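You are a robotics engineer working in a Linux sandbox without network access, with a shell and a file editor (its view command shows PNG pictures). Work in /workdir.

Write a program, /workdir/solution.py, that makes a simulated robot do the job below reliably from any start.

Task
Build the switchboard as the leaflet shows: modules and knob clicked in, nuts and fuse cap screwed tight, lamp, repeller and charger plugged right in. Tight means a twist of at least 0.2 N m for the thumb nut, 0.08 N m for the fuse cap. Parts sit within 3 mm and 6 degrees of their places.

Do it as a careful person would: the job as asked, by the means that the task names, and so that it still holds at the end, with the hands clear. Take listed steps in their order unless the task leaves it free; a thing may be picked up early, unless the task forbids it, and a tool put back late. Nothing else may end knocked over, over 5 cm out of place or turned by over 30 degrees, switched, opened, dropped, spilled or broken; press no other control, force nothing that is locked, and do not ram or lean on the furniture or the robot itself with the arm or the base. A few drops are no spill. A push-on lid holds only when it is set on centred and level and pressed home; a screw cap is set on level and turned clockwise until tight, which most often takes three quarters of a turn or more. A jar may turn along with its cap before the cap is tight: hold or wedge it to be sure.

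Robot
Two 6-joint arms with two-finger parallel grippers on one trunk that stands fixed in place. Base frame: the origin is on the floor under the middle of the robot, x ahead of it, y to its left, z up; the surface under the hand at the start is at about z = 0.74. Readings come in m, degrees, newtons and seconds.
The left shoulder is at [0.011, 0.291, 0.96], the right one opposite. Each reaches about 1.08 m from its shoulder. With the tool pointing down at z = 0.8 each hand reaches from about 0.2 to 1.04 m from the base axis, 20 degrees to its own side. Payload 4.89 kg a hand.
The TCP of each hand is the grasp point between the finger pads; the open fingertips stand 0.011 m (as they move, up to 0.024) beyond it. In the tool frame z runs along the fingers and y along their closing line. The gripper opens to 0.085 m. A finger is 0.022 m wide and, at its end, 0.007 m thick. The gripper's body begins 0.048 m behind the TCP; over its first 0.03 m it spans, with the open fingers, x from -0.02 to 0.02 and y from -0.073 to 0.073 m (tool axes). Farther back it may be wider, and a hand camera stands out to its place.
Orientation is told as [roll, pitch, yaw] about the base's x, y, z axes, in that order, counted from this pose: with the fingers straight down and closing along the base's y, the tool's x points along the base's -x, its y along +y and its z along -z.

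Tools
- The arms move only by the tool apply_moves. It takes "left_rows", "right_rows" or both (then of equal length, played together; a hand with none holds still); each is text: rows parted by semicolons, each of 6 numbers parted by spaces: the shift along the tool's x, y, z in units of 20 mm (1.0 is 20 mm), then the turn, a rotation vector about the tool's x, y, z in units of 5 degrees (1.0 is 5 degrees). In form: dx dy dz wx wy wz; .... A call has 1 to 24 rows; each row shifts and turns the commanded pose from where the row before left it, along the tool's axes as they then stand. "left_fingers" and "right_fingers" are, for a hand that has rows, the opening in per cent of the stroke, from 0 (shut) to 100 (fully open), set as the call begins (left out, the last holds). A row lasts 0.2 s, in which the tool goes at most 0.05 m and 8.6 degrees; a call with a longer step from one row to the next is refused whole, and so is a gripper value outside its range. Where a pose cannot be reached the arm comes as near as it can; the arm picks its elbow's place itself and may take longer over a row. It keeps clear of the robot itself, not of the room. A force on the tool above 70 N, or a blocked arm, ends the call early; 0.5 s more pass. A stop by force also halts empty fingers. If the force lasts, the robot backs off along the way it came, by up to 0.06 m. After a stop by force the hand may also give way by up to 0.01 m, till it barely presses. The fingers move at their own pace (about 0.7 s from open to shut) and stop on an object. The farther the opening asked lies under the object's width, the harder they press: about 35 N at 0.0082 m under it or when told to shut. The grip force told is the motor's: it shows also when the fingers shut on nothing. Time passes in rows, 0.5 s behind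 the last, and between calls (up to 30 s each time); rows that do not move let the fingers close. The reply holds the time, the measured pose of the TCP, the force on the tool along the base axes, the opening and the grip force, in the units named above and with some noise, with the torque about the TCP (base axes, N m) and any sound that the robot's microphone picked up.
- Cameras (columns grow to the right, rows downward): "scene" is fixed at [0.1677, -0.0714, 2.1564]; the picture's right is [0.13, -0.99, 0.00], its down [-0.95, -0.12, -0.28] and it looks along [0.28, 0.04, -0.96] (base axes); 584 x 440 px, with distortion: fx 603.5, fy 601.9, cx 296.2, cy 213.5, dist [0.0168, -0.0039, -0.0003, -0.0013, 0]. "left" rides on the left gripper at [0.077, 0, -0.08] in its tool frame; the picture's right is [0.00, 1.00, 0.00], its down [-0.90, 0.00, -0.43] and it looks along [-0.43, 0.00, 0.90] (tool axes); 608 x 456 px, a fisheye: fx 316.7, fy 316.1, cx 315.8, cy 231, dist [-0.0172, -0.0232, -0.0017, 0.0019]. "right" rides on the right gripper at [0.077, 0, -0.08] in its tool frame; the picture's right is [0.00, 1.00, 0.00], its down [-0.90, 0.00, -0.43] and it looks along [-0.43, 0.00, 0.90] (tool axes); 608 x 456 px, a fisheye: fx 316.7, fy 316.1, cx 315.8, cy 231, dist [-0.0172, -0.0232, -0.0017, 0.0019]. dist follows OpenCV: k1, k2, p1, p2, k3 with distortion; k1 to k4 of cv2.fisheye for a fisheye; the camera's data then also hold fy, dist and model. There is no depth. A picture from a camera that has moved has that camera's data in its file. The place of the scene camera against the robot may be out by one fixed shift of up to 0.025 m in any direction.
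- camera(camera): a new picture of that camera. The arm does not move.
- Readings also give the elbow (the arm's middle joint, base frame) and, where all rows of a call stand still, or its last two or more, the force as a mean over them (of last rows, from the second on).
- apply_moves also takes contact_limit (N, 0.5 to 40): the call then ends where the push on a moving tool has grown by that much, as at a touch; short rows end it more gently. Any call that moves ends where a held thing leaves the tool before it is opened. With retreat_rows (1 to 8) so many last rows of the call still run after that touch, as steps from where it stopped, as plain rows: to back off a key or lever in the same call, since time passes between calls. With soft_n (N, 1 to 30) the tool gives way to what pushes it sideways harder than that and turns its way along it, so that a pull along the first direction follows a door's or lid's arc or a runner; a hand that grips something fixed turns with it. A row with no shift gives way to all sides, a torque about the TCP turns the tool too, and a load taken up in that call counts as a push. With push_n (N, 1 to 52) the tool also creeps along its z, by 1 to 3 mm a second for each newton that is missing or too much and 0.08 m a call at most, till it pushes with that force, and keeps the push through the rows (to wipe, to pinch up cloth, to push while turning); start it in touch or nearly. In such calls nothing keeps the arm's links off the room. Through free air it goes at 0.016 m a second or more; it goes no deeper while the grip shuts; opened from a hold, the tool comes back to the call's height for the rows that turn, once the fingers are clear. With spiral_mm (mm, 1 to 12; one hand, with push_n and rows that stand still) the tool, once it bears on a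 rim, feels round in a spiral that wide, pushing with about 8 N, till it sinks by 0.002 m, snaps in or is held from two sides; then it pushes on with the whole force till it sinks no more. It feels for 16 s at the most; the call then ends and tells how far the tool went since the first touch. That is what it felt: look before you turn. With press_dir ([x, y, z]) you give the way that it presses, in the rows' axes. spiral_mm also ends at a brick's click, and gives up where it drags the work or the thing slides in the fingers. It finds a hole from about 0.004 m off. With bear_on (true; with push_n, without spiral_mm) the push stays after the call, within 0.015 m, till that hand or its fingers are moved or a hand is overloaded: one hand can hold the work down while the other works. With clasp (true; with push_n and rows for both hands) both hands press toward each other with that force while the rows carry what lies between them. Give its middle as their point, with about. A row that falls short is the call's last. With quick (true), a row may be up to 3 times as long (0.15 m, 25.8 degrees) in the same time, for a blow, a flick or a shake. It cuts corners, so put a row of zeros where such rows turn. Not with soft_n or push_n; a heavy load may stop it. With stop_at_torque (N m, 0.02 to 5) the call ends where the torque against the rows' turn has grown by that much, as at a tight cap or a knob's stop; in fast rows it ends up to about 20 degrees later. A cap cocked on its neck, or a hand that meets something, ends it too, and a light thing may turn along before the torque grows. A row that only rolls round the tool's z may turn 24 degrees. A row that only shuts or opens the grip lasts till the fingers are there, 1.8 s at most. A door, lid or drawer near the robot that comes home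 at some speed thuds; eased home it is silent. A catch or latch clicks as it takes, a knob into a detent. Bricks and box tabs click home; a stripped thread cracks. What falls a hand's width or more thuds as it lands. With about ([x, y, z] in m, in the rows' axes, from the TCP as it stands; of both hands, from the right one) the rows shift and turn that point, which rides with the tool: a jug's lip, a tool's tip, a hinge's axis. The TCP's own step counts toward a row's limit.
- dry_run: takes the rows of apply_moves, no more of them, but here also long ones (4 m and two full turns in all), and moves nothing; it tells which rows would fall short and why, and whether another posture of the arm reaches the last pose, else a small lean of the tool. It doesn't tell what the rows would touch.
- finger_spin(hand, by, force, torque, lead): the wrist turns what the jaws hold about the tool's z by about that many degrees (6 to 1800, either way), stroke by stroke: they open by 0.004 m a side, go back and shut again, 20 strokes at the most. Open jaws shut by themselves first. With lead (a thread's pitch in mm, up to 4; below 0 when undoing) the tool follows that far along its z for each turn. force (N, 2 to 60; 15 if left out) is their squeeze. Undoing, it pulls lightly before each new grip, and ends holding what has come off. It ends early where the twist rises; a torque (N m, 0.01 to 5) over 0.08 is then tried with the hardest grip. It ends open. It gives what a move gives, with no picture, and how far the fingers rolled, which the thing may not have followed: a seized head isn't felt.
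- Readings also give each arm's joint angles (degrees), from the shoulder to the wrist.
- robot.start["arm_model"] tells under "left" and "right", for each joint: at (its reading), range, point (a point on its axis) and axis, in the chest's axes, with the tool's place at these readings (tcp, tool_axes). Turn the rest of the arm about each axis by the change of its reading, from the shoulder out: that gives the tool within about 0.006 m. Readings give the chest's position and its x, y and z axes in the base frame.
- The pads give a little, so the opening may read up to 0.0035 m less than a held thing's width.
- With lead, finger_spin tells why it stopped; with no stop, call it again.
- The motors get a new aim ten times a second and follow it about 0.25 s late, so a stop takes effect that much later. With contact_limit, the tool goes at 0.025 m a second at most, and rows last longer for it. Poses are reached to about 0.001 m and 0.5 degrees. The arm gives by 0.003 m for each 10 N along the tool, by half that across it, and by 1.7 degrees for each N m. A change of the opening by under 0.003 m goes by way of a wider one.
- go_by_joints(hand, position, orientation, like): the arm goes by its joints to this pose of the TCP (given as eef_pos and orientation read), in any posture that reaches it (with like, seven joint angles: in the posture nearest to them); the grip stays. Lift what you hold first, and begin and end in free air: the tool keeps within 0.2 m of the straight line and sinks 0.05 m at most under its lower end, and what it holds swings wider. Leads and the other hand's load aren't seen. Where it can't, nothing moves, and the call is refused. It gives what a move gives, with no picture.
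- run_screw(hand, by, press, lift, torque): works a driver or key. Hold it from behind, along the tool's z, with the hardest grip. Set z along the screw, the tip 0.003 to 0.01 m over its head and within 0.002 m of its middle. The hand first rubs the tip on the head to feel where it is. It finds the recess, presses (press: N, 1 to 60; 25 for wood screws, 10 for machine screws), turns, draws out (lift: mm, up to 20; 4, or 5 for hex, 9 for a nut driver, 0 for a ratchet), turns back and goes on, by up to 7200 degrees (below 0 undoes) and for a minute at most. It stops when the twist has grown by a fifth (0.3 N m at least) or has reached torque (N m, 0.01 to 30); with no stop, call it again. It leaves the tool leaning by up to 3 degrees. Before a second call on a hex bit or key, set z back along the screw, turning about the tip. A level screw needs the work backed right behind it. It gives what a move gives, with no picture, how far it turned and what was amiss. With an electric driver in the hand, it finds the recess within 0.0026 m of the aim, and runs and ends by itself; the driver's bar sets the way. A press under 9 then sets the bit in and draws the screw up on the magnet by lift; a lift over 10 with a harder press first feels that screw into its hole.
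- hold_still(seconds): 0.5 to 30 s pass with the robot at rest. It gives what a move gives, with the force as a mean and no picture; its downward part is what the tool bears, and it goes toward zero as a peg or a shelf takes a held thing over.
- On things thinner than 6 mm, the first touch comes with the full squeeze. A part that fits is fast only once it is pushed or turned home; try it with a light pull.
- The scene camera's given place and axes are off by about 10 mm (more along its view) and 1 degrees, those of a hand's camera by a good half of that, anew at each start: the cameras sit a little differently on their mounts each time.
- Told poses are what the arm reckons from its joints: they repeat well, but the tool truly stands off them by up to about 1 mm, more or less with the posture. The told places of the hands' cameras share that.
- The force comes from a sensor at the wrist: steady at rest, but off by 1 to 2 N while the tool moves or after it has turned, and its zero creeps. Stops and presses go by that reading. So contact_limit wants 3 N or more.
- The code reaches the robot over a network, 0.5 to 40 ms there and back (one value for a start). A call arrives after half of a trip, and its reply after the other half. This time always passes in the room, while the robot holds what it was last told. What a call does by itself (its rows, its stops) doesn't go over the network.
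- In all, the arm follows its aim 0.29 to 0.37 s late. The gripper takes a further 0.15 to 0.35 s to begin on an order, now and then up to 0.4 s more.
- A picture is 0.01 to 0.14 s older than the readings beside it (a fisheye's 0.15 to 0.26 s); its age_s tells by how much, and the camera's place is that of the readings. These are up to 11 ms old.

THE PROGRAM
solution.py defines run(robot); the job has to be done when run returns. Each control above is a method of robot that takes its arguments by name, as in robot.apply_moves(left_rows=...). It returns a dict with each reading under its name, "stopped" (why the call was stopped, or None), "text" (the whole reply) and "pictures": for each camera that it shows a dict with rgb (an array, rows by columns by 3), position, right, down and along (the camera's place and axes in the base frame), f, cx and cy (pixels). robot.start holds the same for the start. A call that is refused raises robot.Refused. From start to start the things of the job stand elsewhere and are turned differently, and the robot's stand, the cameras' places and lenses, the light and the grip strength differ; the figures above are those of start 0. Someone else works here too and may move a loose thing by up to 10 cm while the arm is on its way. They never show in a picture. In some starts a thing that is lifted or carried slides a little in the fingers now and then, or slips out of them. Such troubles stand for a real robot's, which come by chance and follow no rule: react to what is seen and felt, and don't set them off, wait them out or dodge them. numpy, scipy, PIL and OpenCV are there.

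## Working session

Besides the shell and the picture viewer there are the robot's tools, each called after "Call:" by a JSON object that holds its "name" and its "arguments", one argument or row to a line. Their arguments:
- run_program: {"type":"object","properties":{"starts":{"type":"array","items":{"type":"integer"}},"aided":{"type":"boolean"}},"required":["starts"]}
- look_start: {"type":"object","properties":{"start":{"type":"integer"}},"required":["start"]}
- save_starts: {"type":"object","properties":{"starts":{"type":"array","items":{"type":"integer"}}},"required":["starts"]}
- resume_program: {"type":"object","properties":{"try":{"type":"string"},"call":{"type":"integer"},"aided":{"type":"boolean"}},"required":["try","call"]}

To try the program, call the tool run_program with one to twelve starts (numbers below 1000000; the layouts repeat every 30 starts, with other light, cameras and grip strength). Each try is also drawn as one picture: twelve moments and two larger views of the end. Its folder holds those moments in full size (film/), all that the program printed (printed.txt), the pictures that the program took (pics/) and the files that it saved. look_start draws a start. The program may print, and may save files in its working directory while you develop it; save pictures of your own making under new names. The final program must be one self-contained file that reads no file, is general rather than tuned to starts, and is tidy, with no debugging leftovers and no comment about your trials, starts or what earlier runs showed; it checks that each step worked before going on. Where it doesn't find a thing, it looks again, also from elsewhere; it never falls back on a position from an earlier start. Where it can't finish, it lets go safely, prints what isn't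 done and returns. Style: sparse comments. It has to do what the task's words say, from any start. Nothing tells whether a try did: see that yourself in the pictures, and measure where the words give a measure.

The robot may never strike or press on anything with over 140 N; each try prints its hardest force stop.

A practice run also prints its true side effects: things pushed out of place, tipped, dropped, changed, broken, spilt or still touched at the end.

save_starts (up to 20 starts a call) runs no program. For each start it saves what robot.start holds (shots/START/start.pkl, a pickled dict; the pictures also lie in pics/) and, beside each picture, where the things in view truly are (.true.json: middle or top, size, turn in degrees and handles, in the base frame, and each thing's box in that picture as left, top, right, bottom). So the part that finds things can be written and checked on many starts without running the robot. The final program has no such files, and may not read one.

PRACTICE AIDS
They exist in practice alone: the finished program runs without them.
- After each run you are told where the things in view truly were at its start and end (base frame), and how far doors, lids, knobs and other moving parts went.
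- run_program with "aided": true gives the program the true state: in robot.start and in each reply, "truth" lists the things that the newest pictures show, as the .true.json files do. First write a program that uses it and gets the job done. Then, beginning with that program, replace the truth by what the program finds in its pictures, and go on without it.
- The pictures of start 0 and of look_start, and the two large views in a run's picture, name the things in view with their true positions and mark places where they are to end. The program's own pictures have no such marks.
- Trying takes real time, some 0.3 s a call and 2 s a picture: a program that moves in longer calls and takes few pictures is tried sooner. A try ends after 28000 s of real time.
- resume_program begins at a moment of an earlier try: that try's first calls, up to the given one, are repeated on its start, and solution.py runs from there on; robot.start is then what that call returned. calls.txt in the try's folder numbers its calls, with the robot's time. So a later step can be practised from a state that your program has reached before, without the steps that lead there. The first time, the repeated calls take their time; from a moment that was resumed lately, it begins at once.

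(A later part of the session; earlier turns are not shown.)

```bash
cd /workdir && cat src/f_look.py src/e_plan.py
```

```text
# ---------------------------------------------------------------- looking round

class Lookout:
    """Takes the hand cameras round and keeps the knowledge of the bench up to date."""

    def __init__(self, robot):
        self.robot, self.bench = robot, Bench()
        self.left, self.right = Arm(robot, 'left'), Arm(robot, 'right')
        self.doubts, self.struck_out, self.phantoms = [], [], []
        self.box_in_doubt, self.noted = False, None

    def go(self, arm, goal, opening=None):
        for _ in range(2):
            if not arm.send(self.bench.route(arm, goal, opening or 0) + [goal] * 2, opening):
                raise Trouble(arm.reply['stopped'])
            arm.aim = arm.tool.copy()
            if gap(arm.tool, goal)[0] < 6 * MM:
                return
        raise Trouble('the arm fell short')

    def look_from(self, arm, T):
        self.go(arm, T, STROKE)
        return arm.look()

    def park(self, arm):
        self.go(arm, tool_at((0.4, 0.5 if arm is self.left else -0.34, 1.05)))

    def viewpoint(self, arm, point, yaws, distance):
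        balls = hand_balls(round(STROKE), 0)
        for extra, yaw, dip in itertools.product((0, 0.02, 0.05, 0.09), yaws, (60, 48, 75, 38)):
            T = camera_on(point, distance + extra, yaw, dip)
            if (moved(T, balls)[:, 2].min() > BENCH_Z + 0.085
                    and self.bench.strain(arm, T, balls, self.bench.things, 0.012) is not None):
                return T, yaw
        raise Trouble('no place to look from')

    def viewpoints(self, arm, point, distance):
        ahead = heading(point - arm.base)
        first, yaw = self.viewpoint(arm, point, ahead + np.array([45, 0, 90, -30, -60]), distance)
        second, _ = self.viewpoint(arm, point, yaw + np.array([-90, -70, -120, 90, -45, 45]), distance)
        return first, second

    def look_at(self, arm, point, distance):
        return [self.look_from(arm, T) for T in self.viewpoints(arm, point, distance)]

    def scan(self, arm, stations):
        views = [self.look_from(arm, camera_at((x, y, BENCH_Z + height), 0, dip)) for x, y, height, dip in stations]
        find_fingers(views)
        arm.white = bench_colour(views)
        return views

    def calibrate(self, arm, views):
        """Finds how the camera sits on the hand, from the box seen from three sides."""
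        case = self.bench.the(BOX)
        ahead = heading(case.centre - arm.base)
        for yaws in ((-90, -60, -30), (0, -15, 15), (90, 60, 30)):
            views = [self.look_from(arm, self.viewpoint(arm, case.centre, ahead + np.array(yaws), 0.23)[0])] + views
        for reaches in ((12, 8, 5, 3), (3, 3)):
            case.pose, _ = fit(case.shape, on_bench(case.pose), views, (3, 3, 0.3, 0.1, 0.1, 2), reaches, mount=True)
            find_fingers(views)
            tell_from_twin(case, views, [])
        case.pose = on_bench(case.pose)

    def survey(self):
        bench, left, right = self.bench, self.left, self.right
        for step, height in ((0, 0.35), (0.08, 0.42), (-0.05, 0.3)):
            wide = self.scan(left, [(x + step, y - step, height, 78) for x, y in
                                    ((0.62, 0), (0.62, 0.32), (0.4, 0.32), (0.4, 0))])
            bench.things = [find_leaflet(wide, [])]
            bench.things += find([BOX], wide, bench.things, bench.low, bench.high)
            if bench.the(BOX):
                break
        else:
            raise Trouble('the box is not to be found')
        self.calibrate(left, wide)
        self.park(left)
        near = self.scan(right, [(x, y, 0.29, 76 if x < 0.7 else 68) for x, y in
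                                 ((0.36, -0.4), (0.55, -0.4), (0.74, -0.4), (0.74, -0.2), (0.55, -0.2), (0.36, -0.2))])
        bench.low, bench.high = bench_ends(wide + near, bench.low, bench.high)
        self.calibrate(right, near)
        self.park(right)
        for kinds, views in (([COVER, GRID], wide), ([TRAY], near), ([s.kind for s in STEPS if not s.kind.large], near)):
            bench.things += find(kinds, views, bench.things, bench.low, bench.high)

    def review(self, arm, point):
        """Looks round a point: strikes out what is gone from there and looks for what is missing."""
        bench, large = self.bench, arm is self.left
        views = self.look_at(arm, np.r_[point[:2], BENCH_Z], 0.36 if large else 0.29)
        for thing in bench.loose():
            seen = best_views(views, thing.centre, 2)
            if thing.kind.large == large and len(seen) == 2 and norm((thing.centre - point)[:2]) < 0.15:
                if judge(thing, seen, bench.but(thing))[1] < 0.15:
                    bench.things.remove(thing)
        low, high = np.maximum(bench.low, point[:2] - 0.2), np.minimum(bench.high, point[:2] + 0.2)
        for any_way in (False, True):
            wanted = [kind for kind in bench.missing().elements() if kind.large == large]
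            bench.things += find(wanted, views, bench.things + self.phantoms, low, high, any_way)

    def note_box(self, arm):
        """Keeps views of the box as it is now, so as to tell later what has come to lie on it."""
        case = self.bench.the(BOX)
        views = self.look_at(arm, case.centre, 0.36 if arm is self.left else 0.27)
        self.sight_box(views)
        self.noted = views, case.pose

    def search_box(self, arm, step):
        """Looks for a step's part on the box and close by it."""
        bench, case = self.bench, self.bench.the(BOX)
        unsure = [t for t in bench.loose() if t.kind is step.kind and bench.over_box(t)]
        bench.things = bench.but(*unsure)
        if bench.missing()[step.kind]:
            earlier, then = self.noted
            views = [self.look_from(arm, case.pose @ inverse(then) @ view.tool) for view in earlier]
            if not step.kind.large:
                self.sight_box(views)
            views = [Change(view, before, case.pose @ inverse(then)) for view, before in zip(views, earlier)]
            hints = [t.pose for t in unsure] + [up(case.pose @ seat_of(step), step.entry * s) for s in (0, 0.5, 1)]
            if thing := find_fallen(step.kind, views, bench.things, case.centre[:2] - 0.2, case.centre[:2] + 0.2, hints):
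                bench.things.insert(0, thing)

    def strike_out(self, thing):
        """Gives up a thing's place. What fails twice at one spot only looks like it from afar."""
        self.bench.things.remove(thing)
        self.doubts.append(thing.centre)
        again = any(norm(t.centre - thing.centre) < 0.01 for t in self.struck_out)
        (self.phantoms if again or thing.kind is FUSE else self.struck_out).append(thing)

    def study(self, arm, thing):
        """Looks closely at a thing from two sides. Gives the views, or None if it isn't there."""
        others, spot = self.bench.but(thing), thing.centre
        try:
            stations = self.viewpoints(arm, spot, 0.24 if thing.kind.large else 0.19)
        except Trouble:
            return self.strike_out(thing)
        views = [self.look_from(arm, T) for T in stations]
        rivals = [refine(thing, views, others)]
        if thing.kind is not FUSE and not self.bench.over_box(thing):
            masks = {view: unexplained(view, others) for view in views}
            search = [thing.kind], views, masks, others, [on_ground(others, spot, thing.foot - BENCH_Z)]
            span = 0.06 if thing.kind.large else 0.015
            rivals += guesses(*search, span)
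            if max(rivals, key=lambda t: t.merit).support < 0.55:
                rivals += guesses(*search, span, True)
        best = max(filter(plausible, rivals), key=lambda t: t.merit, default=None)
        if not best:
            return self.strike_out(thing)
        thing.pose = best.pose
        if thing.kind in (KNOB, CAP) and 50 < thing.tilt < 130:
            for end in heading(thing.pose[:3, 2]) + np.array([0, 180]):
                with contextlib.suppress(Trouble):
                    views.append(self.look_from(arm, self.viewpoint(arm, thing.centre, (end, end - 35, end + 35), 0.19)[0]))
        tell_from_twin(thing, views, others)
        thing.square_up()
        return views

    def locate(self, arm, kind):
        """A loose thing of a kind, and close views of it."""
        side = np.sign(arm.base[1])
        places = [self.bench.the(BOX).centre, *plane((0.6, 0.4, 0.8), side * np.array([0.25, 0.45, 0.05, -0.15]),
                                                     BENCH_Z).transpose(1, 0, 2).reshape(-1, 3)]
        for _ in range(30):
            thing = next((t for t in self.bench.loose() if t.kind is kind), None)
            if self.doubts or (places and not thing):
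                with contextlib.suppress(Trouble):
                    self.review(arm, (self.doubts or places).pop(0))
            elif thing and (views := self.study(arm, thing)):
                return thing, views
        raise Trouble(f'the {kind.name} is not to be found')

    def sight_box(self, views, held=None):
        """Takes up the slight shifts of the box."""
        whole = self.bench.assembly()
        T, support = fit(whole.shape, whole.pose, views, (3, 3, 1, 0.01, 0.01, 1), (12, 8, 5, 3), [held] * bool(held))
        self.box_in_doubt = support < 0.35
        if self.box_in_doubt:
            raise Trouble('the box is not where it was')
        self.bench.move_box(T)

    def find_box(self, arm):
        bench, whole = self.bench, self.bench.assembly()
        views = self.look_at(arm, whole.centre, 0.38)
        others = [t for t in bench.things if t.seat is None]
        for found in find([whole.kind], views, others, whole.centre[:2] - 0.2, whole.centre[:2] + 0.2):
            bench.move_box(on_bench(found.pose))
        self.sight_box(self.look_at(arm, bench.the(BOX).centre, 0.26))


# ---------------------------------------------------------------- room to move

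@functools.cache
def hand_balls(width, slack):
    """Balls (x, y, z, radius) that fill the hand as it opens from width by slack a side, with some to spare."""
    balls = []
    for opening in {width, min(width + 2 * slack, STROKE), min(width + 3.4 * slack, STROKE)}:
        for i, solid in enumerate(gripper(opening).solids[:None if opening == width else 10]):
            pitch, radius = (3.5, 0.4) if i in (0, 1, 2, 6) else (7, 2.5) if i < 11 else (11, 5)
            points = np.r_[Shape([solid]).skin(pitch * MM)[0], solid.corners]
            points[:, 0] *= 1 + 0.5 * slack * MM / np.abs(points[:, 0]).max()
            balls.append(np.c_[points, np.full(len(points), radius * MM)])
    return np.concatenate(balls)


def moved(T, balls):
    return np.c_[apply(T, balls[:, :3]), balls[:, 3]]


def lean_cost(T):
    return (np.degrees(np.arccos(np.clip(-T[..., 2, 2], -1, 1))) / 55) ** 2 + (T[..., 2, 1] / 0.4) ** 2


def roll_cost(posture):
    return (posture[0] / 250) ** 2


LYING = [turn(axis, side * 90) for axis in (EY, EX) for side in SIDES]
Plan = collections.namedtuple('Plan', 'cost grasp slack place leaving_slack')


class Grasp:
    """A tool pose in a thing's own frame, with the fingertips depth mm beyond the origin of T."""

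    def __init__(self, T, depth, width, cost):
        self.width, self.cost = width, cost
        self.pose = T @ shift(z=(depth - finger_tip(width)) * MM)


@functools.cache
def grasps(kind, to_fit):
    """The ways to take a thing; to_fit leaves those that also do for fitting it."""
    if kind is GRID:
        return [Grasp(tool_at((x * MM, y * MM, 0), yaw + half), 1, width, cost) for half in (0, 180)
                for x, y, yaw, width, cost in ((0, 27, 90, 50, 0.0), (39, 0, 0, 27, 0.3), (48, 0, 0, 27, 0.4))]
    if kind is COVER:
        return [Grasp(tool_at(12.5 * MM * EZ, yaw), 0, 8, 0) for yaw in (0, 180)]
    size_x, size_y, z0, z1, tips = kind.block
    found = [Grasp(tool_at(tips * MM * EZ, yaw), 0, size_x if yaw % 180 else size_y, 0)
             for yaw in range(0, 360, 90 if kind.period else 15)]
    if to_fit and kind in (NUT, CAP):
        return found
    most = 180 if not to_fit else 60 if kind in (FUSE, *PLUGS) else 20
    middle = shift(z=(z0 + z1) / 2 * MM)
    for yaw in range(0, 360, 90 if kind.period else 30):
        length, width = (size_y, size_x) if yaw % 180 else (size_x, size_y)
        found += pinches(middle @ turn(EZ, yaw), length * bool(kind.period), width, z1 - z0,
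                         most if kind.period or yaw % 180 == 0 else 20, to_fit)
    if not to_fit and kind in (KNOB, CAP, *PLUGS):
        length = round(np.ptp(kind.shape.corners[:, 2]) / MM)
        for side in SIDES:
            found += pinches(shift(*kind.shape.centre) @ turn(EX, 90 * side), 6, length, 6, 180, False, 0.8)
    return found


def pinches(middle, length, width, height, most, to_fit, cost=0.0):
    """Leaning grasps on two faces of this length and height. Those that sway only do for shifting a thing."""
    face = plane(np.linspace(-length, length, 9) / 2, np.linspace(-height, height, 9) / 2, 0).reshape(-1, 3)[:, [0, 2, 1]]
    offsets = (0, length / 4, -length / 4) if length > 30 and not to_fit else (0,)
    rises = (0, 8) if height > 20 else (0,)
    for lean, offset, rise in itertools.product(range(-most, min(most + 1, 180), 10), offsets, rises):
        on_pad = apply(inverse(tool_at((offset, 0, rise), 0, lean)), face)
        T = middle @ tool_at((offset * MM, 0, rise * MM), 0, lean)
        for depth in (10, 7, 4, 1.5, -1, -5)[:6 - to_fit]:
            share = np.mean((np.abs(on_pad[:, 0]) < 11) & (on_pad[:, 2] < depth))
            if share > 0.13:
                total = cost + 0.3 / share + (abs(offset) + rise) / 20
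                yield Grasp(T, depth, width, total)
                for sway in (-14, -7, 7, 14) if not (to_fit or offset or rise) and 1 < depth < 10 else ():
                    yield Grasp(T @ turn(EX, sway), depth, width + 2, total + 0.3 + abs(sway) / 20)


@functools.lru_cache(1)
def joined(parts):
    return Kind('box', CREAM, [Solid(apply(np.frombuffer(seat).reshape(4, 4), s.corners) / MM, s.colour, pitch=4, faint=s.faint)
                               for kind, seat in parts for s in kind.shape.solids], 360)


class Bench:
    """What is known to stand on the bench and round it. tried lists the grasps used in the present step."""

    def __init__(self):
        self.things, self.tried = [], []
        self.low, self.high = np.array([0.2, -0.7]), np.array([1.1, 0.6])

    def but(self, *things):
        return [t for t in self.things if t not in things]

    def the(self, kind):
        return next((t for t in self.things if t.kind is kind), None)

    def loose(self):
        return [t for t in self.things if t.seat is None and t.kind not in (TRAY, LEAFLET)]

    def missing(self):
        return collections.Counter(s.kind for s in STEPS) - collections.Counter(t.kind for t in self.things)

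    def over_box(self, thing):
        return (np.abs(apply(inverse(self.the(BOX).pose), thing.centre)) < BOX.shape.corners.max(0))[:2].all()

    def assembly(self):
        """The box with all that is fitted, as one thing."""
        fitted = tuple((t.kind, t.seat.tobytes()) for t in self.things if t.seat is not None)
        return Thing(joined(fitted), self.the(BOX).pose)

    def move_box(self, T):
        for thing in self.things:
            if thing.seat is not None:
                thing.pose = T @ thing.seat

    def clearance(self, balls, things, enough=0.03):
        """How far balls keep off the bench, the things, and the walls behind its far and right edges."""
        points, radii = balls[:, :3], balls[:, 3]
        least = min(enough, (np.minimum.reduce([points[:, 2] - BENCH_Z, points[:, 1] - self.low[1] + 0.015,
                                                self.high[0] + 0.015 - points[:, 0]]) - radii).min())
        low, high = points.min(0), points.max(0)
        for thing in things:
            if least > -2 * MM and norm(thing.centre.clip(low, high) - thing.centre) < thing.shape.radius + radii.max() + least:
                local = apply(inverse(thing.pose), points)
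                near = (np.maximum(thing.shape.corners.min(0) - local, local - thing.shape.corners.max(0)).max(1)
                        < radii + least)
                if near.any():
                    least = min(least, (thing.shape.distance(local[near]) - radii[near]).min())
        return least

    def strain(self, arm, T, balls, things, margin=0.0):
        """How awkward a tool pose is, or None where the arm can't take it."""
        posture = arm.posture(T)
        if not posture or abs(posture[0]) > 162:
            return None
        if any(self.clearance(b, things, margin + MM) <= margin for b in (posture[1], moved(T, balls))):
            return None
        return roll_cost(posture)

    def ways(self, arm, T, width, slacks, things, margin=0.0):
        """The strain and the widest slack with which the hand gets down to a pose."""
        best = None
        for i, slack in reversed(list(enumerate(slacks))):
            balls = hand_balls(width, slack)
            strain = self.strain(arm, T, balls, things, margin)
            if strain is None or any(self.strain(arm, up(T, z), balls, things, margin) is None for z in (15, 40)):
                break
            best = strain + 0.25 * i ** 2, slack
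        return best

    def best_place(self, arm, grasp, places, things):
        """The cost, the place and the slack with which a grasped thing is best let go."""
        tools = [place @ grasp.pose for place in places]
        options = sorted((lean_cost(T) + roll_cost(posture), i) for i, T in enumerate(tools)
                         if T[2, 2] < 0 and (posture := arm.posture(T)))
        best = (np.inf, None, None)
        for cost, i in options:
            if cost + 0.01 < best[0] and (way := self.ways(arm, tools[i], grasp.width, (3, 1.6), things)):
                best = min(best, (lean_cost(tools[i]) + way[0], places[i], way[1]), key=lambda b: b[0])
        return best

    def plans(self, arm, thing, starts, places, to_fit):
        """For each pose that a thing may start from, the best way to one of the places, or None."""
        others, choices = self.but(thing), grasps(thing.kind, to_fit)
        leaving = functools.cache(lambda grasp: self.best_place(arm, grasp, places, others))
        poses = np.array([g.pose for g in choices])
        own = np.array([g.cost + 0.25 * self.tried[:-1].count(g) for g in choices])
        least = own + lean_cost(np.array(places)[:, None] @ poses).min(0)
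        for start in starts:
            best, costs = Plan(6.0, *[None] * 4), least + lean_cost(start @ poses)
            for i in np.argsort(costs):
                grasp, T = choices[i], start @ poses[i]
                if costs[i] + 0.05 < best.cost and (way := self.ways(arm, T, grasp.width, (6, 4, 2.5, 1.5), others)):
                    cost, place, slack = leaving(grasp)
                    cost += own[i] + lean_cost(T) + way[0]
                    if cost < best.cost:
                        best = Plan(cost, grasp, way[1], place, slack)
            yield best if best.grasp else None

    def plan(self, arm, thing, places, to_fit):
        return next(self.plans(arm, thing, [thing.pose], places, to_fit)) if places else None

    def stops(self, arm, thing, rests):
        """Poses in which a thing can be set down on the freest flat spot before an arm."""
        others = self.but(thing)
        handy = np.array([arm.base[0] + 0.55, 0.8 * arm.base[1], BENCH_Z])
        spots = on_ground(others, handy + plane(*[np.arange(-0.22, 0.23, 0.01)] * 2, 0).reshape(-1, 3))
        room = np.minimum(np.abs(beyond_tray(others, spots)) * 2, (spots[:, 1] - self.low[1]) / 2.5)
        for other in others:
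            local = apply(inverse(other.pose), spots + 0.01 * EZ)
            for solid in other.shape.solids[other.kind is TRAY:]:
                room = np.minimum(room, solid.distance(local) * (0.6 if other.kind in (BOX, LEAFLET) else 1))
        spot = spots[(room.clip(0, 0.08) - 0.08 * norm(spots - handy)).argmax()]
        poses = [turn(EZ, yaw) @ rest @ shift(*-thing.shape.centre) for rest in rests for yaw in range(0, 360, 30)]
        return [shift(*spot - EZ * Thing(thing.kind, T).foot) @ T for T in poses]

    def detour(self, arm, thing, places):
        """A way to set a thing down so that it is easier to bring to one of the places."""
        lying = self.stops(arm, thing, LYING if thing.kind.period else LYING[:2])
        if thing.kind in (FUSE, *PLUGS):
            costs = np.array([p.cost if p else np.inf for p in self.plans(arm, thing, lying, places, True)])
            good = [T for T, cost in zip(lying, costs) if cost < costs.min() + 0.6]
        else:
            good = self.stops(arm, thing, [np.eye(4)])
        return self.plan(arm, thing, good, False) or self.plan(arm, thing, lying, False)

    def aside(self, arm, thing):
        """A way to set a thing down out of the way."""
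        return self.plan(arm, thing, self.stops(arm, thing, LYING if thing.kind in PLUGS else [np.eye(4)]), False)

    def refuge(self, arm):
        """A place and a slack for setting down what an arm holds, as it lies in the fingers."""
        thing, grasp = arm.held, Grasp(inverse(arm.hold), finger_tip(round(arm.width)), round(arm.width), 0)
        choices = [] if thing.kind.large else [LYING] if thing.kind in PLUGS else [[np.eye(4)], LYING]
        for rests in choices:
            _, place, slack = self.best_place(arm, grasp, self.stops(arm, thing, rests), self.but(thing))
            if slack:
                return place, slack
        return arm.taken_from, 3

    def route(self, arm, goal, opening):
        """Up, across and down, as low as is clear."""
        balls = hand_balls(round(max(arm.width, opening)), 0)
        if arm.held:
            skin = apply(arm.hold, arm.held.kind.skin[::3])
            balls = np.r_[balls, np.c_[skin, np.full(len(skin), 2 * MM)]]
        things = self.but(arm.held)
        middle = tool_at((arm.base[0] + 0.5, arm.base[1] * 0.7, BENCH_Z))
        for stops, height in itertools.product(([], [middle]), BENCH_Z + np.arange(0.09, 0.3, 0.03)):
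            high = [arm.drawn_in(shift(z=max(0, height - moved(T, balls)[:, 2].min())) @ T)
                    for T in (arm.aim, *stops, goal)]
            across = [arm.drawn_in(T) for a, b in zip(high, high[1:]) for T in arm.sweep(a, b, 0.03 if arm.held else 0.04)]
            if all((p := arm.posture(T)) and self.clearance(p[1], things) > 0
                   and self.clearance(moved(T, balls), things) > 0.01 for T in across):
                return arm.line(arm.aim, high[0], 0.025) + across + arm.line(high[-1], goal, 0.025)
        raise Trouble('no clear way for the arm')
```

```bash
cd /workdir && cat src/cc_find.py
```

```text
# ---------------------------------------------------------------- finding things

LOOSE_FIT = (20, 12, 6, 3), (10, 10, 8, 4, 4, 4)
ROUGH_FIT = (12, 8, 5, 3), (5, 5, 5, 10, 10, 10)


def beyond_tray(things, points):
    """How far points lie outside the tray's outline; below 0 inside it."""
    return min(((np.abs(apply(inverse(t.pose), points)) - t.shape.solids[0].high)[..., :2].max(-1)
                for t in things if t.kind is TRAY), default=np.ones(np.shape(points)[:-1]))


def on_ground(things, points, floor=0.0):
    """Points set down on the bench or the tray, or on a floor so high above the bench."""
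    points = np.array(points)
    points[..., 2] = BENCH_Z + np.maximum(floor, TRAY_THICK * MM * (beyond_tray(things, points) < 0))
    return points


def best_views(views, point, count):
    """The views that show a point from near by and from high enough."""
    ring = point + 0.015 * np.array([EX, -EX, EY, -EY])
    merits = [(sample(v.free, v.project(ring)[None]).mean() - 0.4) * (unit(v.eye - point)[2] - 0.4) ** 0.5
              / norm(v.eye - point) if unit(v.eye - point)[2] > 0.5 else 0 for v in views]
    return [views[i] for i in np.argsort(merits)[::-1][:count] if merits[i] > 0]


def unexplained(view, things):
    """The pixels of a view that none of the things accounts for."""
    taken = np.zeros(view.free.shape, np.uint8)
    for thing in things:
        for solid in thing.shape.solids * (thing.kind is not TRAY):
            rows, columns = np.nonzero(view.cover(apply(thing.pose, solid.edges[:, :3])))
            if thing.kind is LEAFLET:
                same = np.isfinite(first_depth([thing], view.eye, view.rays(np.c_[columns, rows])))
            else:
                same = view.votes(view.image[rows, columns])[:, solid.colour] > -0.5
            taken[rows[same], columns[same]] = 1
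    return view.free * (1 - cv2.dilate(taken, np.ones((3, 3), np.uint8)))


def likely_spots(kinds, views, masks, xs, ys, floor, count, any_way):
    """Where the views show most of these kinds' colours."""
    kind = min(kinds, key=lambda k: k.shape.radius)
    colours = list({c for k in kinds for c in k.skin_colours} - {WOOD, ANY, *(() if any_way else (WHITE, DARK))}
                   | {kind.colour})
    size = kind.shape.radius * (0.45 if kind.large else 0.25) / (xs[1] - xs[0])
    spots = plane(xs, ys, BENCH_Z + floor + 0.004 + min(0.03, 0.8 * kind.shape.corners[:, 2].max()))
    total, weight = 0.0, 0.02
    for view in views:
        uv = view.project(spots)
        share = unit(view.eye - spots)[..., 2] ** 6
        total += share * sample(masks[view], uv) * view.votes_at(uv)[..., colours].max(-1).clip(0)
        weight += share * sample(view.free, uv)
    level = ndimage.gaussian_filter(total / weight, size)
    peaks = (level == ndimage.maximum_filter(level, int(3 * size) + 2)) & (level > (0.06 if kind.large else 0.15))
    return spots[peaks][np.argsort(-level[peaks])[:count]]


def match(kind, poses, views, masks, spot, span):
    """Slides each pose of a kind about a spot on the ground. Gives its best sum of votes (mm2) and place."""
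    steps = int(span / kind.cell)
    points = np.einsum('oij,pj->opi', poses[:, :3, :3], kind.skin, optimize=True) + poses[:, None, :3, 3]
    origin = spot - EZ * points[0, :, 2].min()
    middle = origin[2]
    points = (points + origin).astype(np.float32)
    colours = np.unique(kind.skin_colours)
    scores = 0.0
    for view in views:
        eye = view.eye.astype(np.float32)
        scale = np.float32(middle - eye[2]) / np.minimum(points[..., 2] - eye[2], 0.55 * (middle - eye[2]))
        cells = np.rint((eye[:2] - spot[:2] + (points[..., :2] - eye[:2]) * scale[..., None]) / kind.cell).astype(int)
        half = min(np.abs(cells).max(), 40)
        size = 2 * half + 1
        cells = cells.clip(-half, half) + half
        nearest = np.zeros(len(poses) * size * size, int)
        np.maximum.at(nearest, ((np.arange(len(poses))[:, None] * size + cells[..., 0]) * size + cells[..., 1]).ravel(),
                      ((scale * 1e5).astype(int) * 16 + kind.skin_colours).ravel())
        stencils = (nearest.reshape(len(poses), 1, -1) % 16 == colours[:, None]).astype(np.float32)
        line = np.arange(-half - steps, half + steps + 1) * kind.cell
        uv = view.project(plane(spot[0] + line, spot[1] + line, middle))
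        votes = view.votes_at(uv)[..., colours] * sample(masks[view], uv)[..., None]
        windows = np.lib.stride_tricks.sliding_window_view(votes, (size, size), (0, 1))
        scores += stencils.reshape(len(poses), -1) @ windows.reshape((2 * steps + 1) ** 2, -1).T
    places = (np.array(np.divmod(scores.argmax(1), 2 * steps + 1)).T - steps) * kind.cell
    return [(score * (kind.cell / MM) ** 2 / len(views), shift(*place) @ shift(*origin) @ T)
            for score, place, T in zip(scores.max(1), places, poses)]


def judge(thing, views, others):
    """The sum (mm2 a view) and the mean of the votes for a thing's colours where it should show."""
    if thing.kind is FUSE and not isinstance(views[0], Change):
        axis = apply(thing.pose, np.outer(np.arange(2, 25, 2), EZ) * MM)[None]
        speck, free = np.concatenate([[sample(m, v.project(axis))[0] for m in specks(v, others)] for v in views], 1)
        return speck @ free, speck @ free / (free.sum() + 1)
    total = area = 0.0
    for view in views:
        reach = norm(thing.centre - view.eye)
        uv = view.project(apply(thing.pose, thing.kind.skin))
        low, high = uv.min(0).clip(0, view.free.shape[::-1]), uv.max(0).clip(0, view.free.shape[::-1])
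        pitch = max(1.0, np.sqrt(np.prod(high - low) / (12000 if thing.kind.large else 2500)))
        uv = plane(*(np.arange(a, b + pitch, pitch) for a, b in zip(low, high)), 0)[..., :2]
        free = sample(view.free, uv) > 0.9
        rays, votes = view.rays(uv[free]), view.votes_at(uv)[free]
        depth, which, _ = thing.shape.cast(apply(inverse(thing.pose), view.eye), rays @ thing.pose[:3, :3])
        hit = np.flatnonzero(which >= 0)
        hit = hit[first_depth([t for t in others if t.kind is not TRAY], view.eye, rays[hit]) > depth[hit] + MM]
        colours = np.full(free.shape, NOTHING)
        colours[free] = thing.shape.colours[which]
        mixed = ndimage.maximum_filter(colours, 3) > ndimage.minimum_filter(colours, 3, mode='constant', cval=NOTHING)
        sizes = np.where(mixed[free][hit], 0.3, 1) * (pitch * reach / view.focal[0] / MM) ** 2
        total += votes[hit, colours[free][hit]] @ sizes
        area += sizes.sum()
    return total / len(views), total / (area + 20)


def refine(thing, views, others, reaches=(8, 5, 3), spread=(4, 4, 3, 6, 6, 8)):
    """Fits a thing to the views, and notes how well it does."""
    thing.pose, thing.support = fit(thing.shape, thing.pose, views, spread, reaches, others)
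    total, thing.likeness = judge(thing, views, others)
    thing.merit = total * (0.2 + thing.support)
    return thing


def plausible(thing):
    return min(thing.likeness, thing.support) > 0.35 and thing.likeness + thing.support > 1.05


def tell_from_twin(thing, views, others):
    """Turns a thing round if its few telling marks speak for that."""
    def edges(T):
        found = [e for view in views if (e := Edges(view, thing.shape, T, 3, others)).count]
        return sum(e.length @ ((e.strength * np.exp(-0.25 * e.offset ** 2)).max(1) - 0.3) for e in found)

    def dark_mouth(T):
        rim, total = thing.shape.solids[-1].corners, 0.0
        for view in views:
            facing = T[:3, 2] @ unit(T[:3, 3] - view.eye)
            uv = view.project(apply(T, [0.6 * rim, rim + 1.3 * MM * unit(rim)]))
            if facing > 0.2 and sample(view.free, uv).min() > 0.9:
                inner, outer = sample(view.image, uv).mean(-1) + 3
                total += facing * (np.log(np.percentile(outer, 30) / np.percentile(inner, 20)) - 0.22)
        return total

    if thing.kind.twin is not None:
        thing.pose = max(thing.pose, thing.pose @ thing.kind.twin, key=dark_mouth if thing.kind in (KNOB, CAP) else edges)


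def guesses(kinds, views, masks, others, spots, span, any_way=False):
    """The things of these kinds that might rest near the spots, the likeliest first."""
    large = kinds[0].large
    rough = []
    for kind, spot in itertools.product(kinds, spots if views else ()):
        for poses in kind.tumbles if any_way else kind.rests:
            found = sorted(match(kind, poses, views, masks, spot, span), key=lambda f: -f[0])
            other = [f for f in found if abs(wrap(gap(f[1], found[0][1])[1], 180 if len(poses) < 24 else 360)) > 50]
            rough += [(score, Thing(kind, T)) for score, T in found[:1] + other[:1]]
    rough.sort(key=lambda r: -r[0])
    style = LOOSE_FIT if large else ROUGH_FIT if any_way else ()
    fine = [refine(thing, views, others, *style) for score, thing in rough[:25 if any_way else 7]
            if score > 0.7 * rough[0][0] > 0]
    return sorted(fine, key=lambda t: -t.merit)


def lines(low, high, pitch):
    return [np.arange(a + 0.01, b - 0.01, pitch) for a, b in zip(low, high)]


def find(kinds, views, others, low, high, any_way=False):
    """Looks all over the views for one thing of each listed kind."""
    wanted, found = list(kinds), []
    for colour in (CREAM, GREY, WOOD, RED, GREEN, YELLOW, BRASS, WHITE, BLUE, DARK):
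        tried = []
        while group := list(dict.fromkeys(k for k in wanted if k.colour == colour)):
            known = others + found
            masks = {view: unexplained(view, known) for view in views}
            count = sum(k.colour == colour for k in wanted) + 4
            pitch, span, shown = (0.008, 0.1, 5) if group[0].large else (0.004, 0.025, 4)
            spots = [s for s in likely_spots(group, views, masks, *lines(low, high, pitch), 0, count, any_way)
                     if all(norm(s - t) > 0.006 for t in tried)]
            tried += spots
            things = [t for s in spots for t in
                      guesses(group, best_views(views, s, shown), masks, known, [on_ground(known, s)], span, any_way)]
            for thing in sorted(filter(plausible, things), key=lambda t: -t.merit):
                inside = min(np.r_[thing.centre[:2] - low, high - thing.centre[:2]]) > 0.015
                if thing.kind in wanted and inside and not any(overlap(thing, t) for t in others + found):
                    wanted.remove(thing.kind)
                    found.append(thing)
            if len(known) == len(others + found):
                break
    if FUSE in wanted:
        found += find_fuse(views, others + found, *lines(low, high, 0.0015))[:1]
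    return found


def find_fallen(kind, views, others, low, high, hints):
    """Looks for a thing that may lie any way up and at any height. hints are poses worth trying."""
    masks = {view: view.free for view in views}
    pitch, span = (0.008, 0.08) if kind.large else (0.002, 0.02)
    spots = [on_ground(others, spot, floor) for floor in np.arange(0, 0.085, 0.025 if kind.large else 0.01)
             for spot in likely_spots([kind], views, masks, *lines(low, high, pitch), floor, 2, True)]
    found = guesses([kind], views, masks, others, spots, span, True)
    found += [refine(Thing(kind, T), views, others, *ROUGH_FIT) for T in hints]
    found = [refine(t, views, others, (5, 3)) for t in found]
    return max((t for t in found if plausible(t) and t.support > 0.5 and borne(t, others)),
               key=lambda t: t.merit * t.support, default=None)


def depths(a, b):
    return -b.shape.distance(apply(inverse(b.pose) @ a.pose, a.kind.skin))


def overlap(a, b):
    return b.kind is not TRAY and (depths(a, b) > 0).mean() > 0.1


def borne(thing, others):
    """Whether a thing lies on something, and not deep in it."""
    depth = max(BENCH_Z - thing.foot, *(depths(thing, t).max() for t in others))
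    return depth > (-0.025 if thing.kind.large else -0.004) and not any(overlap(thing, t) for t in others)


def specks(view, things):
    """How much each pixel is grey and unlike all round it, and which pixels no known thing covers."""
    level = np.log(view.image / view.arm.white.astype(np.float32) + 0.03)
    light, warmth = level.mean(-1), cv2.GaussianBlur(level[..., 0] - level[..., 1], (0, 0), 1)
    looks = np.array([light / 0.1, warmth / 0.02])
    radius = 0.014 * view.focal[0] / (view.eye[2] - BENCH_Z)
    ring = [np.roll(looks, (round(radius * np.cos(a)), round(radius * np.sin(a))), (1, 2)) - looks
            for a in np.arange(24) * np.pi / 12]
    contrast = np.inf
    for a, b in zip(ring, ring[1:] + ring[:1]):
        share = np.clip((a * (a - b)).sum(0) / (((a - b) ** 2).sum(0) + 1e-6), 0, 1)
        contrast = np.minimum(contrast, ((a + share * (b - a)) ** 2).sum(0))
    grey = (np.abs(warmth - 0.08) < 0.17) & (light > -1.2)
    uv = plane(*(np.arange(0.5, size, 2) for size in light.shape), 0)[..., 1::-1]
    rays = view.rays(uv.reshape(-1, 2))
    height = view.eye[2] + rays[:, 2] * np.minimum(first_depth(things, view.eye, rays), 9)
    covered = cv2.resize((height > BENCH_Z + 10 * MM).reshape(uv.shape[:2]).astype(np.uint8), light.shape[::-1])
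    return contrast / (contrast + 1) * grey, view.free * (1 - cv2.dilate(covered, np.ones((5, 5), np.uint8)))


def find_fuse(views, others, xs, ys):
    """The places where the specks of all views line up as a standing or lying fuse, the likeliest first."""
    maps = [specks(view, others) for view in views]
    feet = on_ground(others, plane(xs, ys, 0))

    def layer(height):
        total = weight = 0.0
        for view, (speck, free) in zip(views, maps):
            uv = view.project(feet + height * MM * EZ)
            share = sample(free, uv) * unit(view.eye - feet)[..., 2].clip(0.45, 0.8) ** 4
            total, weight = total + share * sample(speck, uv), weight + share
        level = (total / (weight + 0.4)).astype(np.float32)
        return level - cv2.GaussianBlur(level, (0, 0), 8 * MM / (xs[1] - xs[0]))

    layers = [layer(height) for height in (3, 10, 17, 24)]
    poses, scores = [np.eye(4)], [np.mean(layers, 0)]
    for yaw in range(0, 180, 15):
        poses.append(shift(z=3 * MM) @ turn(EZ, yaw) @ turn(EY, 90) @ shift(*-FUSE.shape.centre))
        along = [ndimage.shift(layers[0], poses[-1][:2, 2] * step * MM / (xs[1] - xs[0]), order=1)
                 for step in (-19, 19, -10, -5, 0, 5, 10)]
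        scores.append(np.mean(along[2:], 0) - np.mean(along[:2], 0).clip(0))
    best = np.max(scores, 0)
    peaks = np.argwhere((best == ndimage.maximum_filter(best, 15)) & (best > 0.15))
    found = []
    for i, j in sorted(peaks, key=lambda p: -best[tuple(p)])[:12]:
        fuse = Thing(FUSE, shift(*feet[i, j]) @ poses[np.argmax([s[i, j] for s in scores])])
        room = min(t.shape.distance(apply(inverse(t.pose), fuse.centre)) for t in others if t.kind is not TRAY)
        if room > 0:
            fuse.pose, fuse.support = fit(fuse.shape, fuse.pose, best_views(views, fuse.centre, 4),
                                          (2, 2, 1, 1, 1, 5), (4, 3), others)
            fuse.merit = best[i, j] * min(fuse.support, 0.75) ** 2 * min(1, 0.5 + room / 0.04)
            found.append(fuse)
    return sorted(found, key=lambda t: -t.merit)


def seen_votes(views, points, colour):
    """The mean vote of the views for a colour at each point, and whether any of them shows it."""
    total = weight = 0.0
    for view in views:
        uv = view.project(points)
        share = sample(view.free, uv) * unit(view.eye - points)[..., 2] ** 2
        total, weight = total + share * view.votes_at(uv)[..., colour], weight + share
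    return total / (weight + 0.02), weight > 0.1


def find_leaflet(views, others):
    """Slides the leaflet's white margin over the bench."""
    foot = [(-72, y, 10) for y in np.linspace(-205, 205, 16)]
    margin = foot + [(-75 + 0.577 * z, s * 206, z + 6) for z in (15, 35, 55, 75) for s in SIDES]
    around = [(-88, y, 0) for _, y, _ in foot] + [(x, s * 222, 0) for x in (-75, -70, -65) for s in SIDES]
    spots = plane(np.arange(0.6, 1.15, 0.004), np.arange(-0.4, 0.4, 0.005), BENCH_Z).reshape(-1, 1, 3)
    score = sum(seen_votes(views, spots + np.array(points) * MM, colour)[0].sum(1)
                for points, colour in ((margin, WHITE), (around, BENCH)))
    leaflet = Thing(LEAFLET, shift(*spots[score.argmax(), 0]))
    return refine(leaflet, views, others, (12, 6, 3), (10, 10, 0.3, 0.1, 0.1, 3))


def bench_ends(views, low, high):
    """Draws in the limits of the bench to where the views show it to end in the dark."""
    lines = [np.arange(a - 0.03, b + 0.03, 0.003) for a, b in zip(low, high)]
    dark, seen = seen_votes(views, plane(*lines, BENCH_Z), DARK)
    low, high = low.copy(), high.copy()
    for axis, line in enumerate(lines):
        beyond = line[((dark > 0) & seen).sum(1 - axis) > 0.6 * seen.sum(1 - axis) + 10]
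        low[axis] = beyond[beyond < line.mean()].max(initial=low[axis])
        high[axis] = beyond[beyond > line.mean()].min(initial=high[axis])
    return low, high
```

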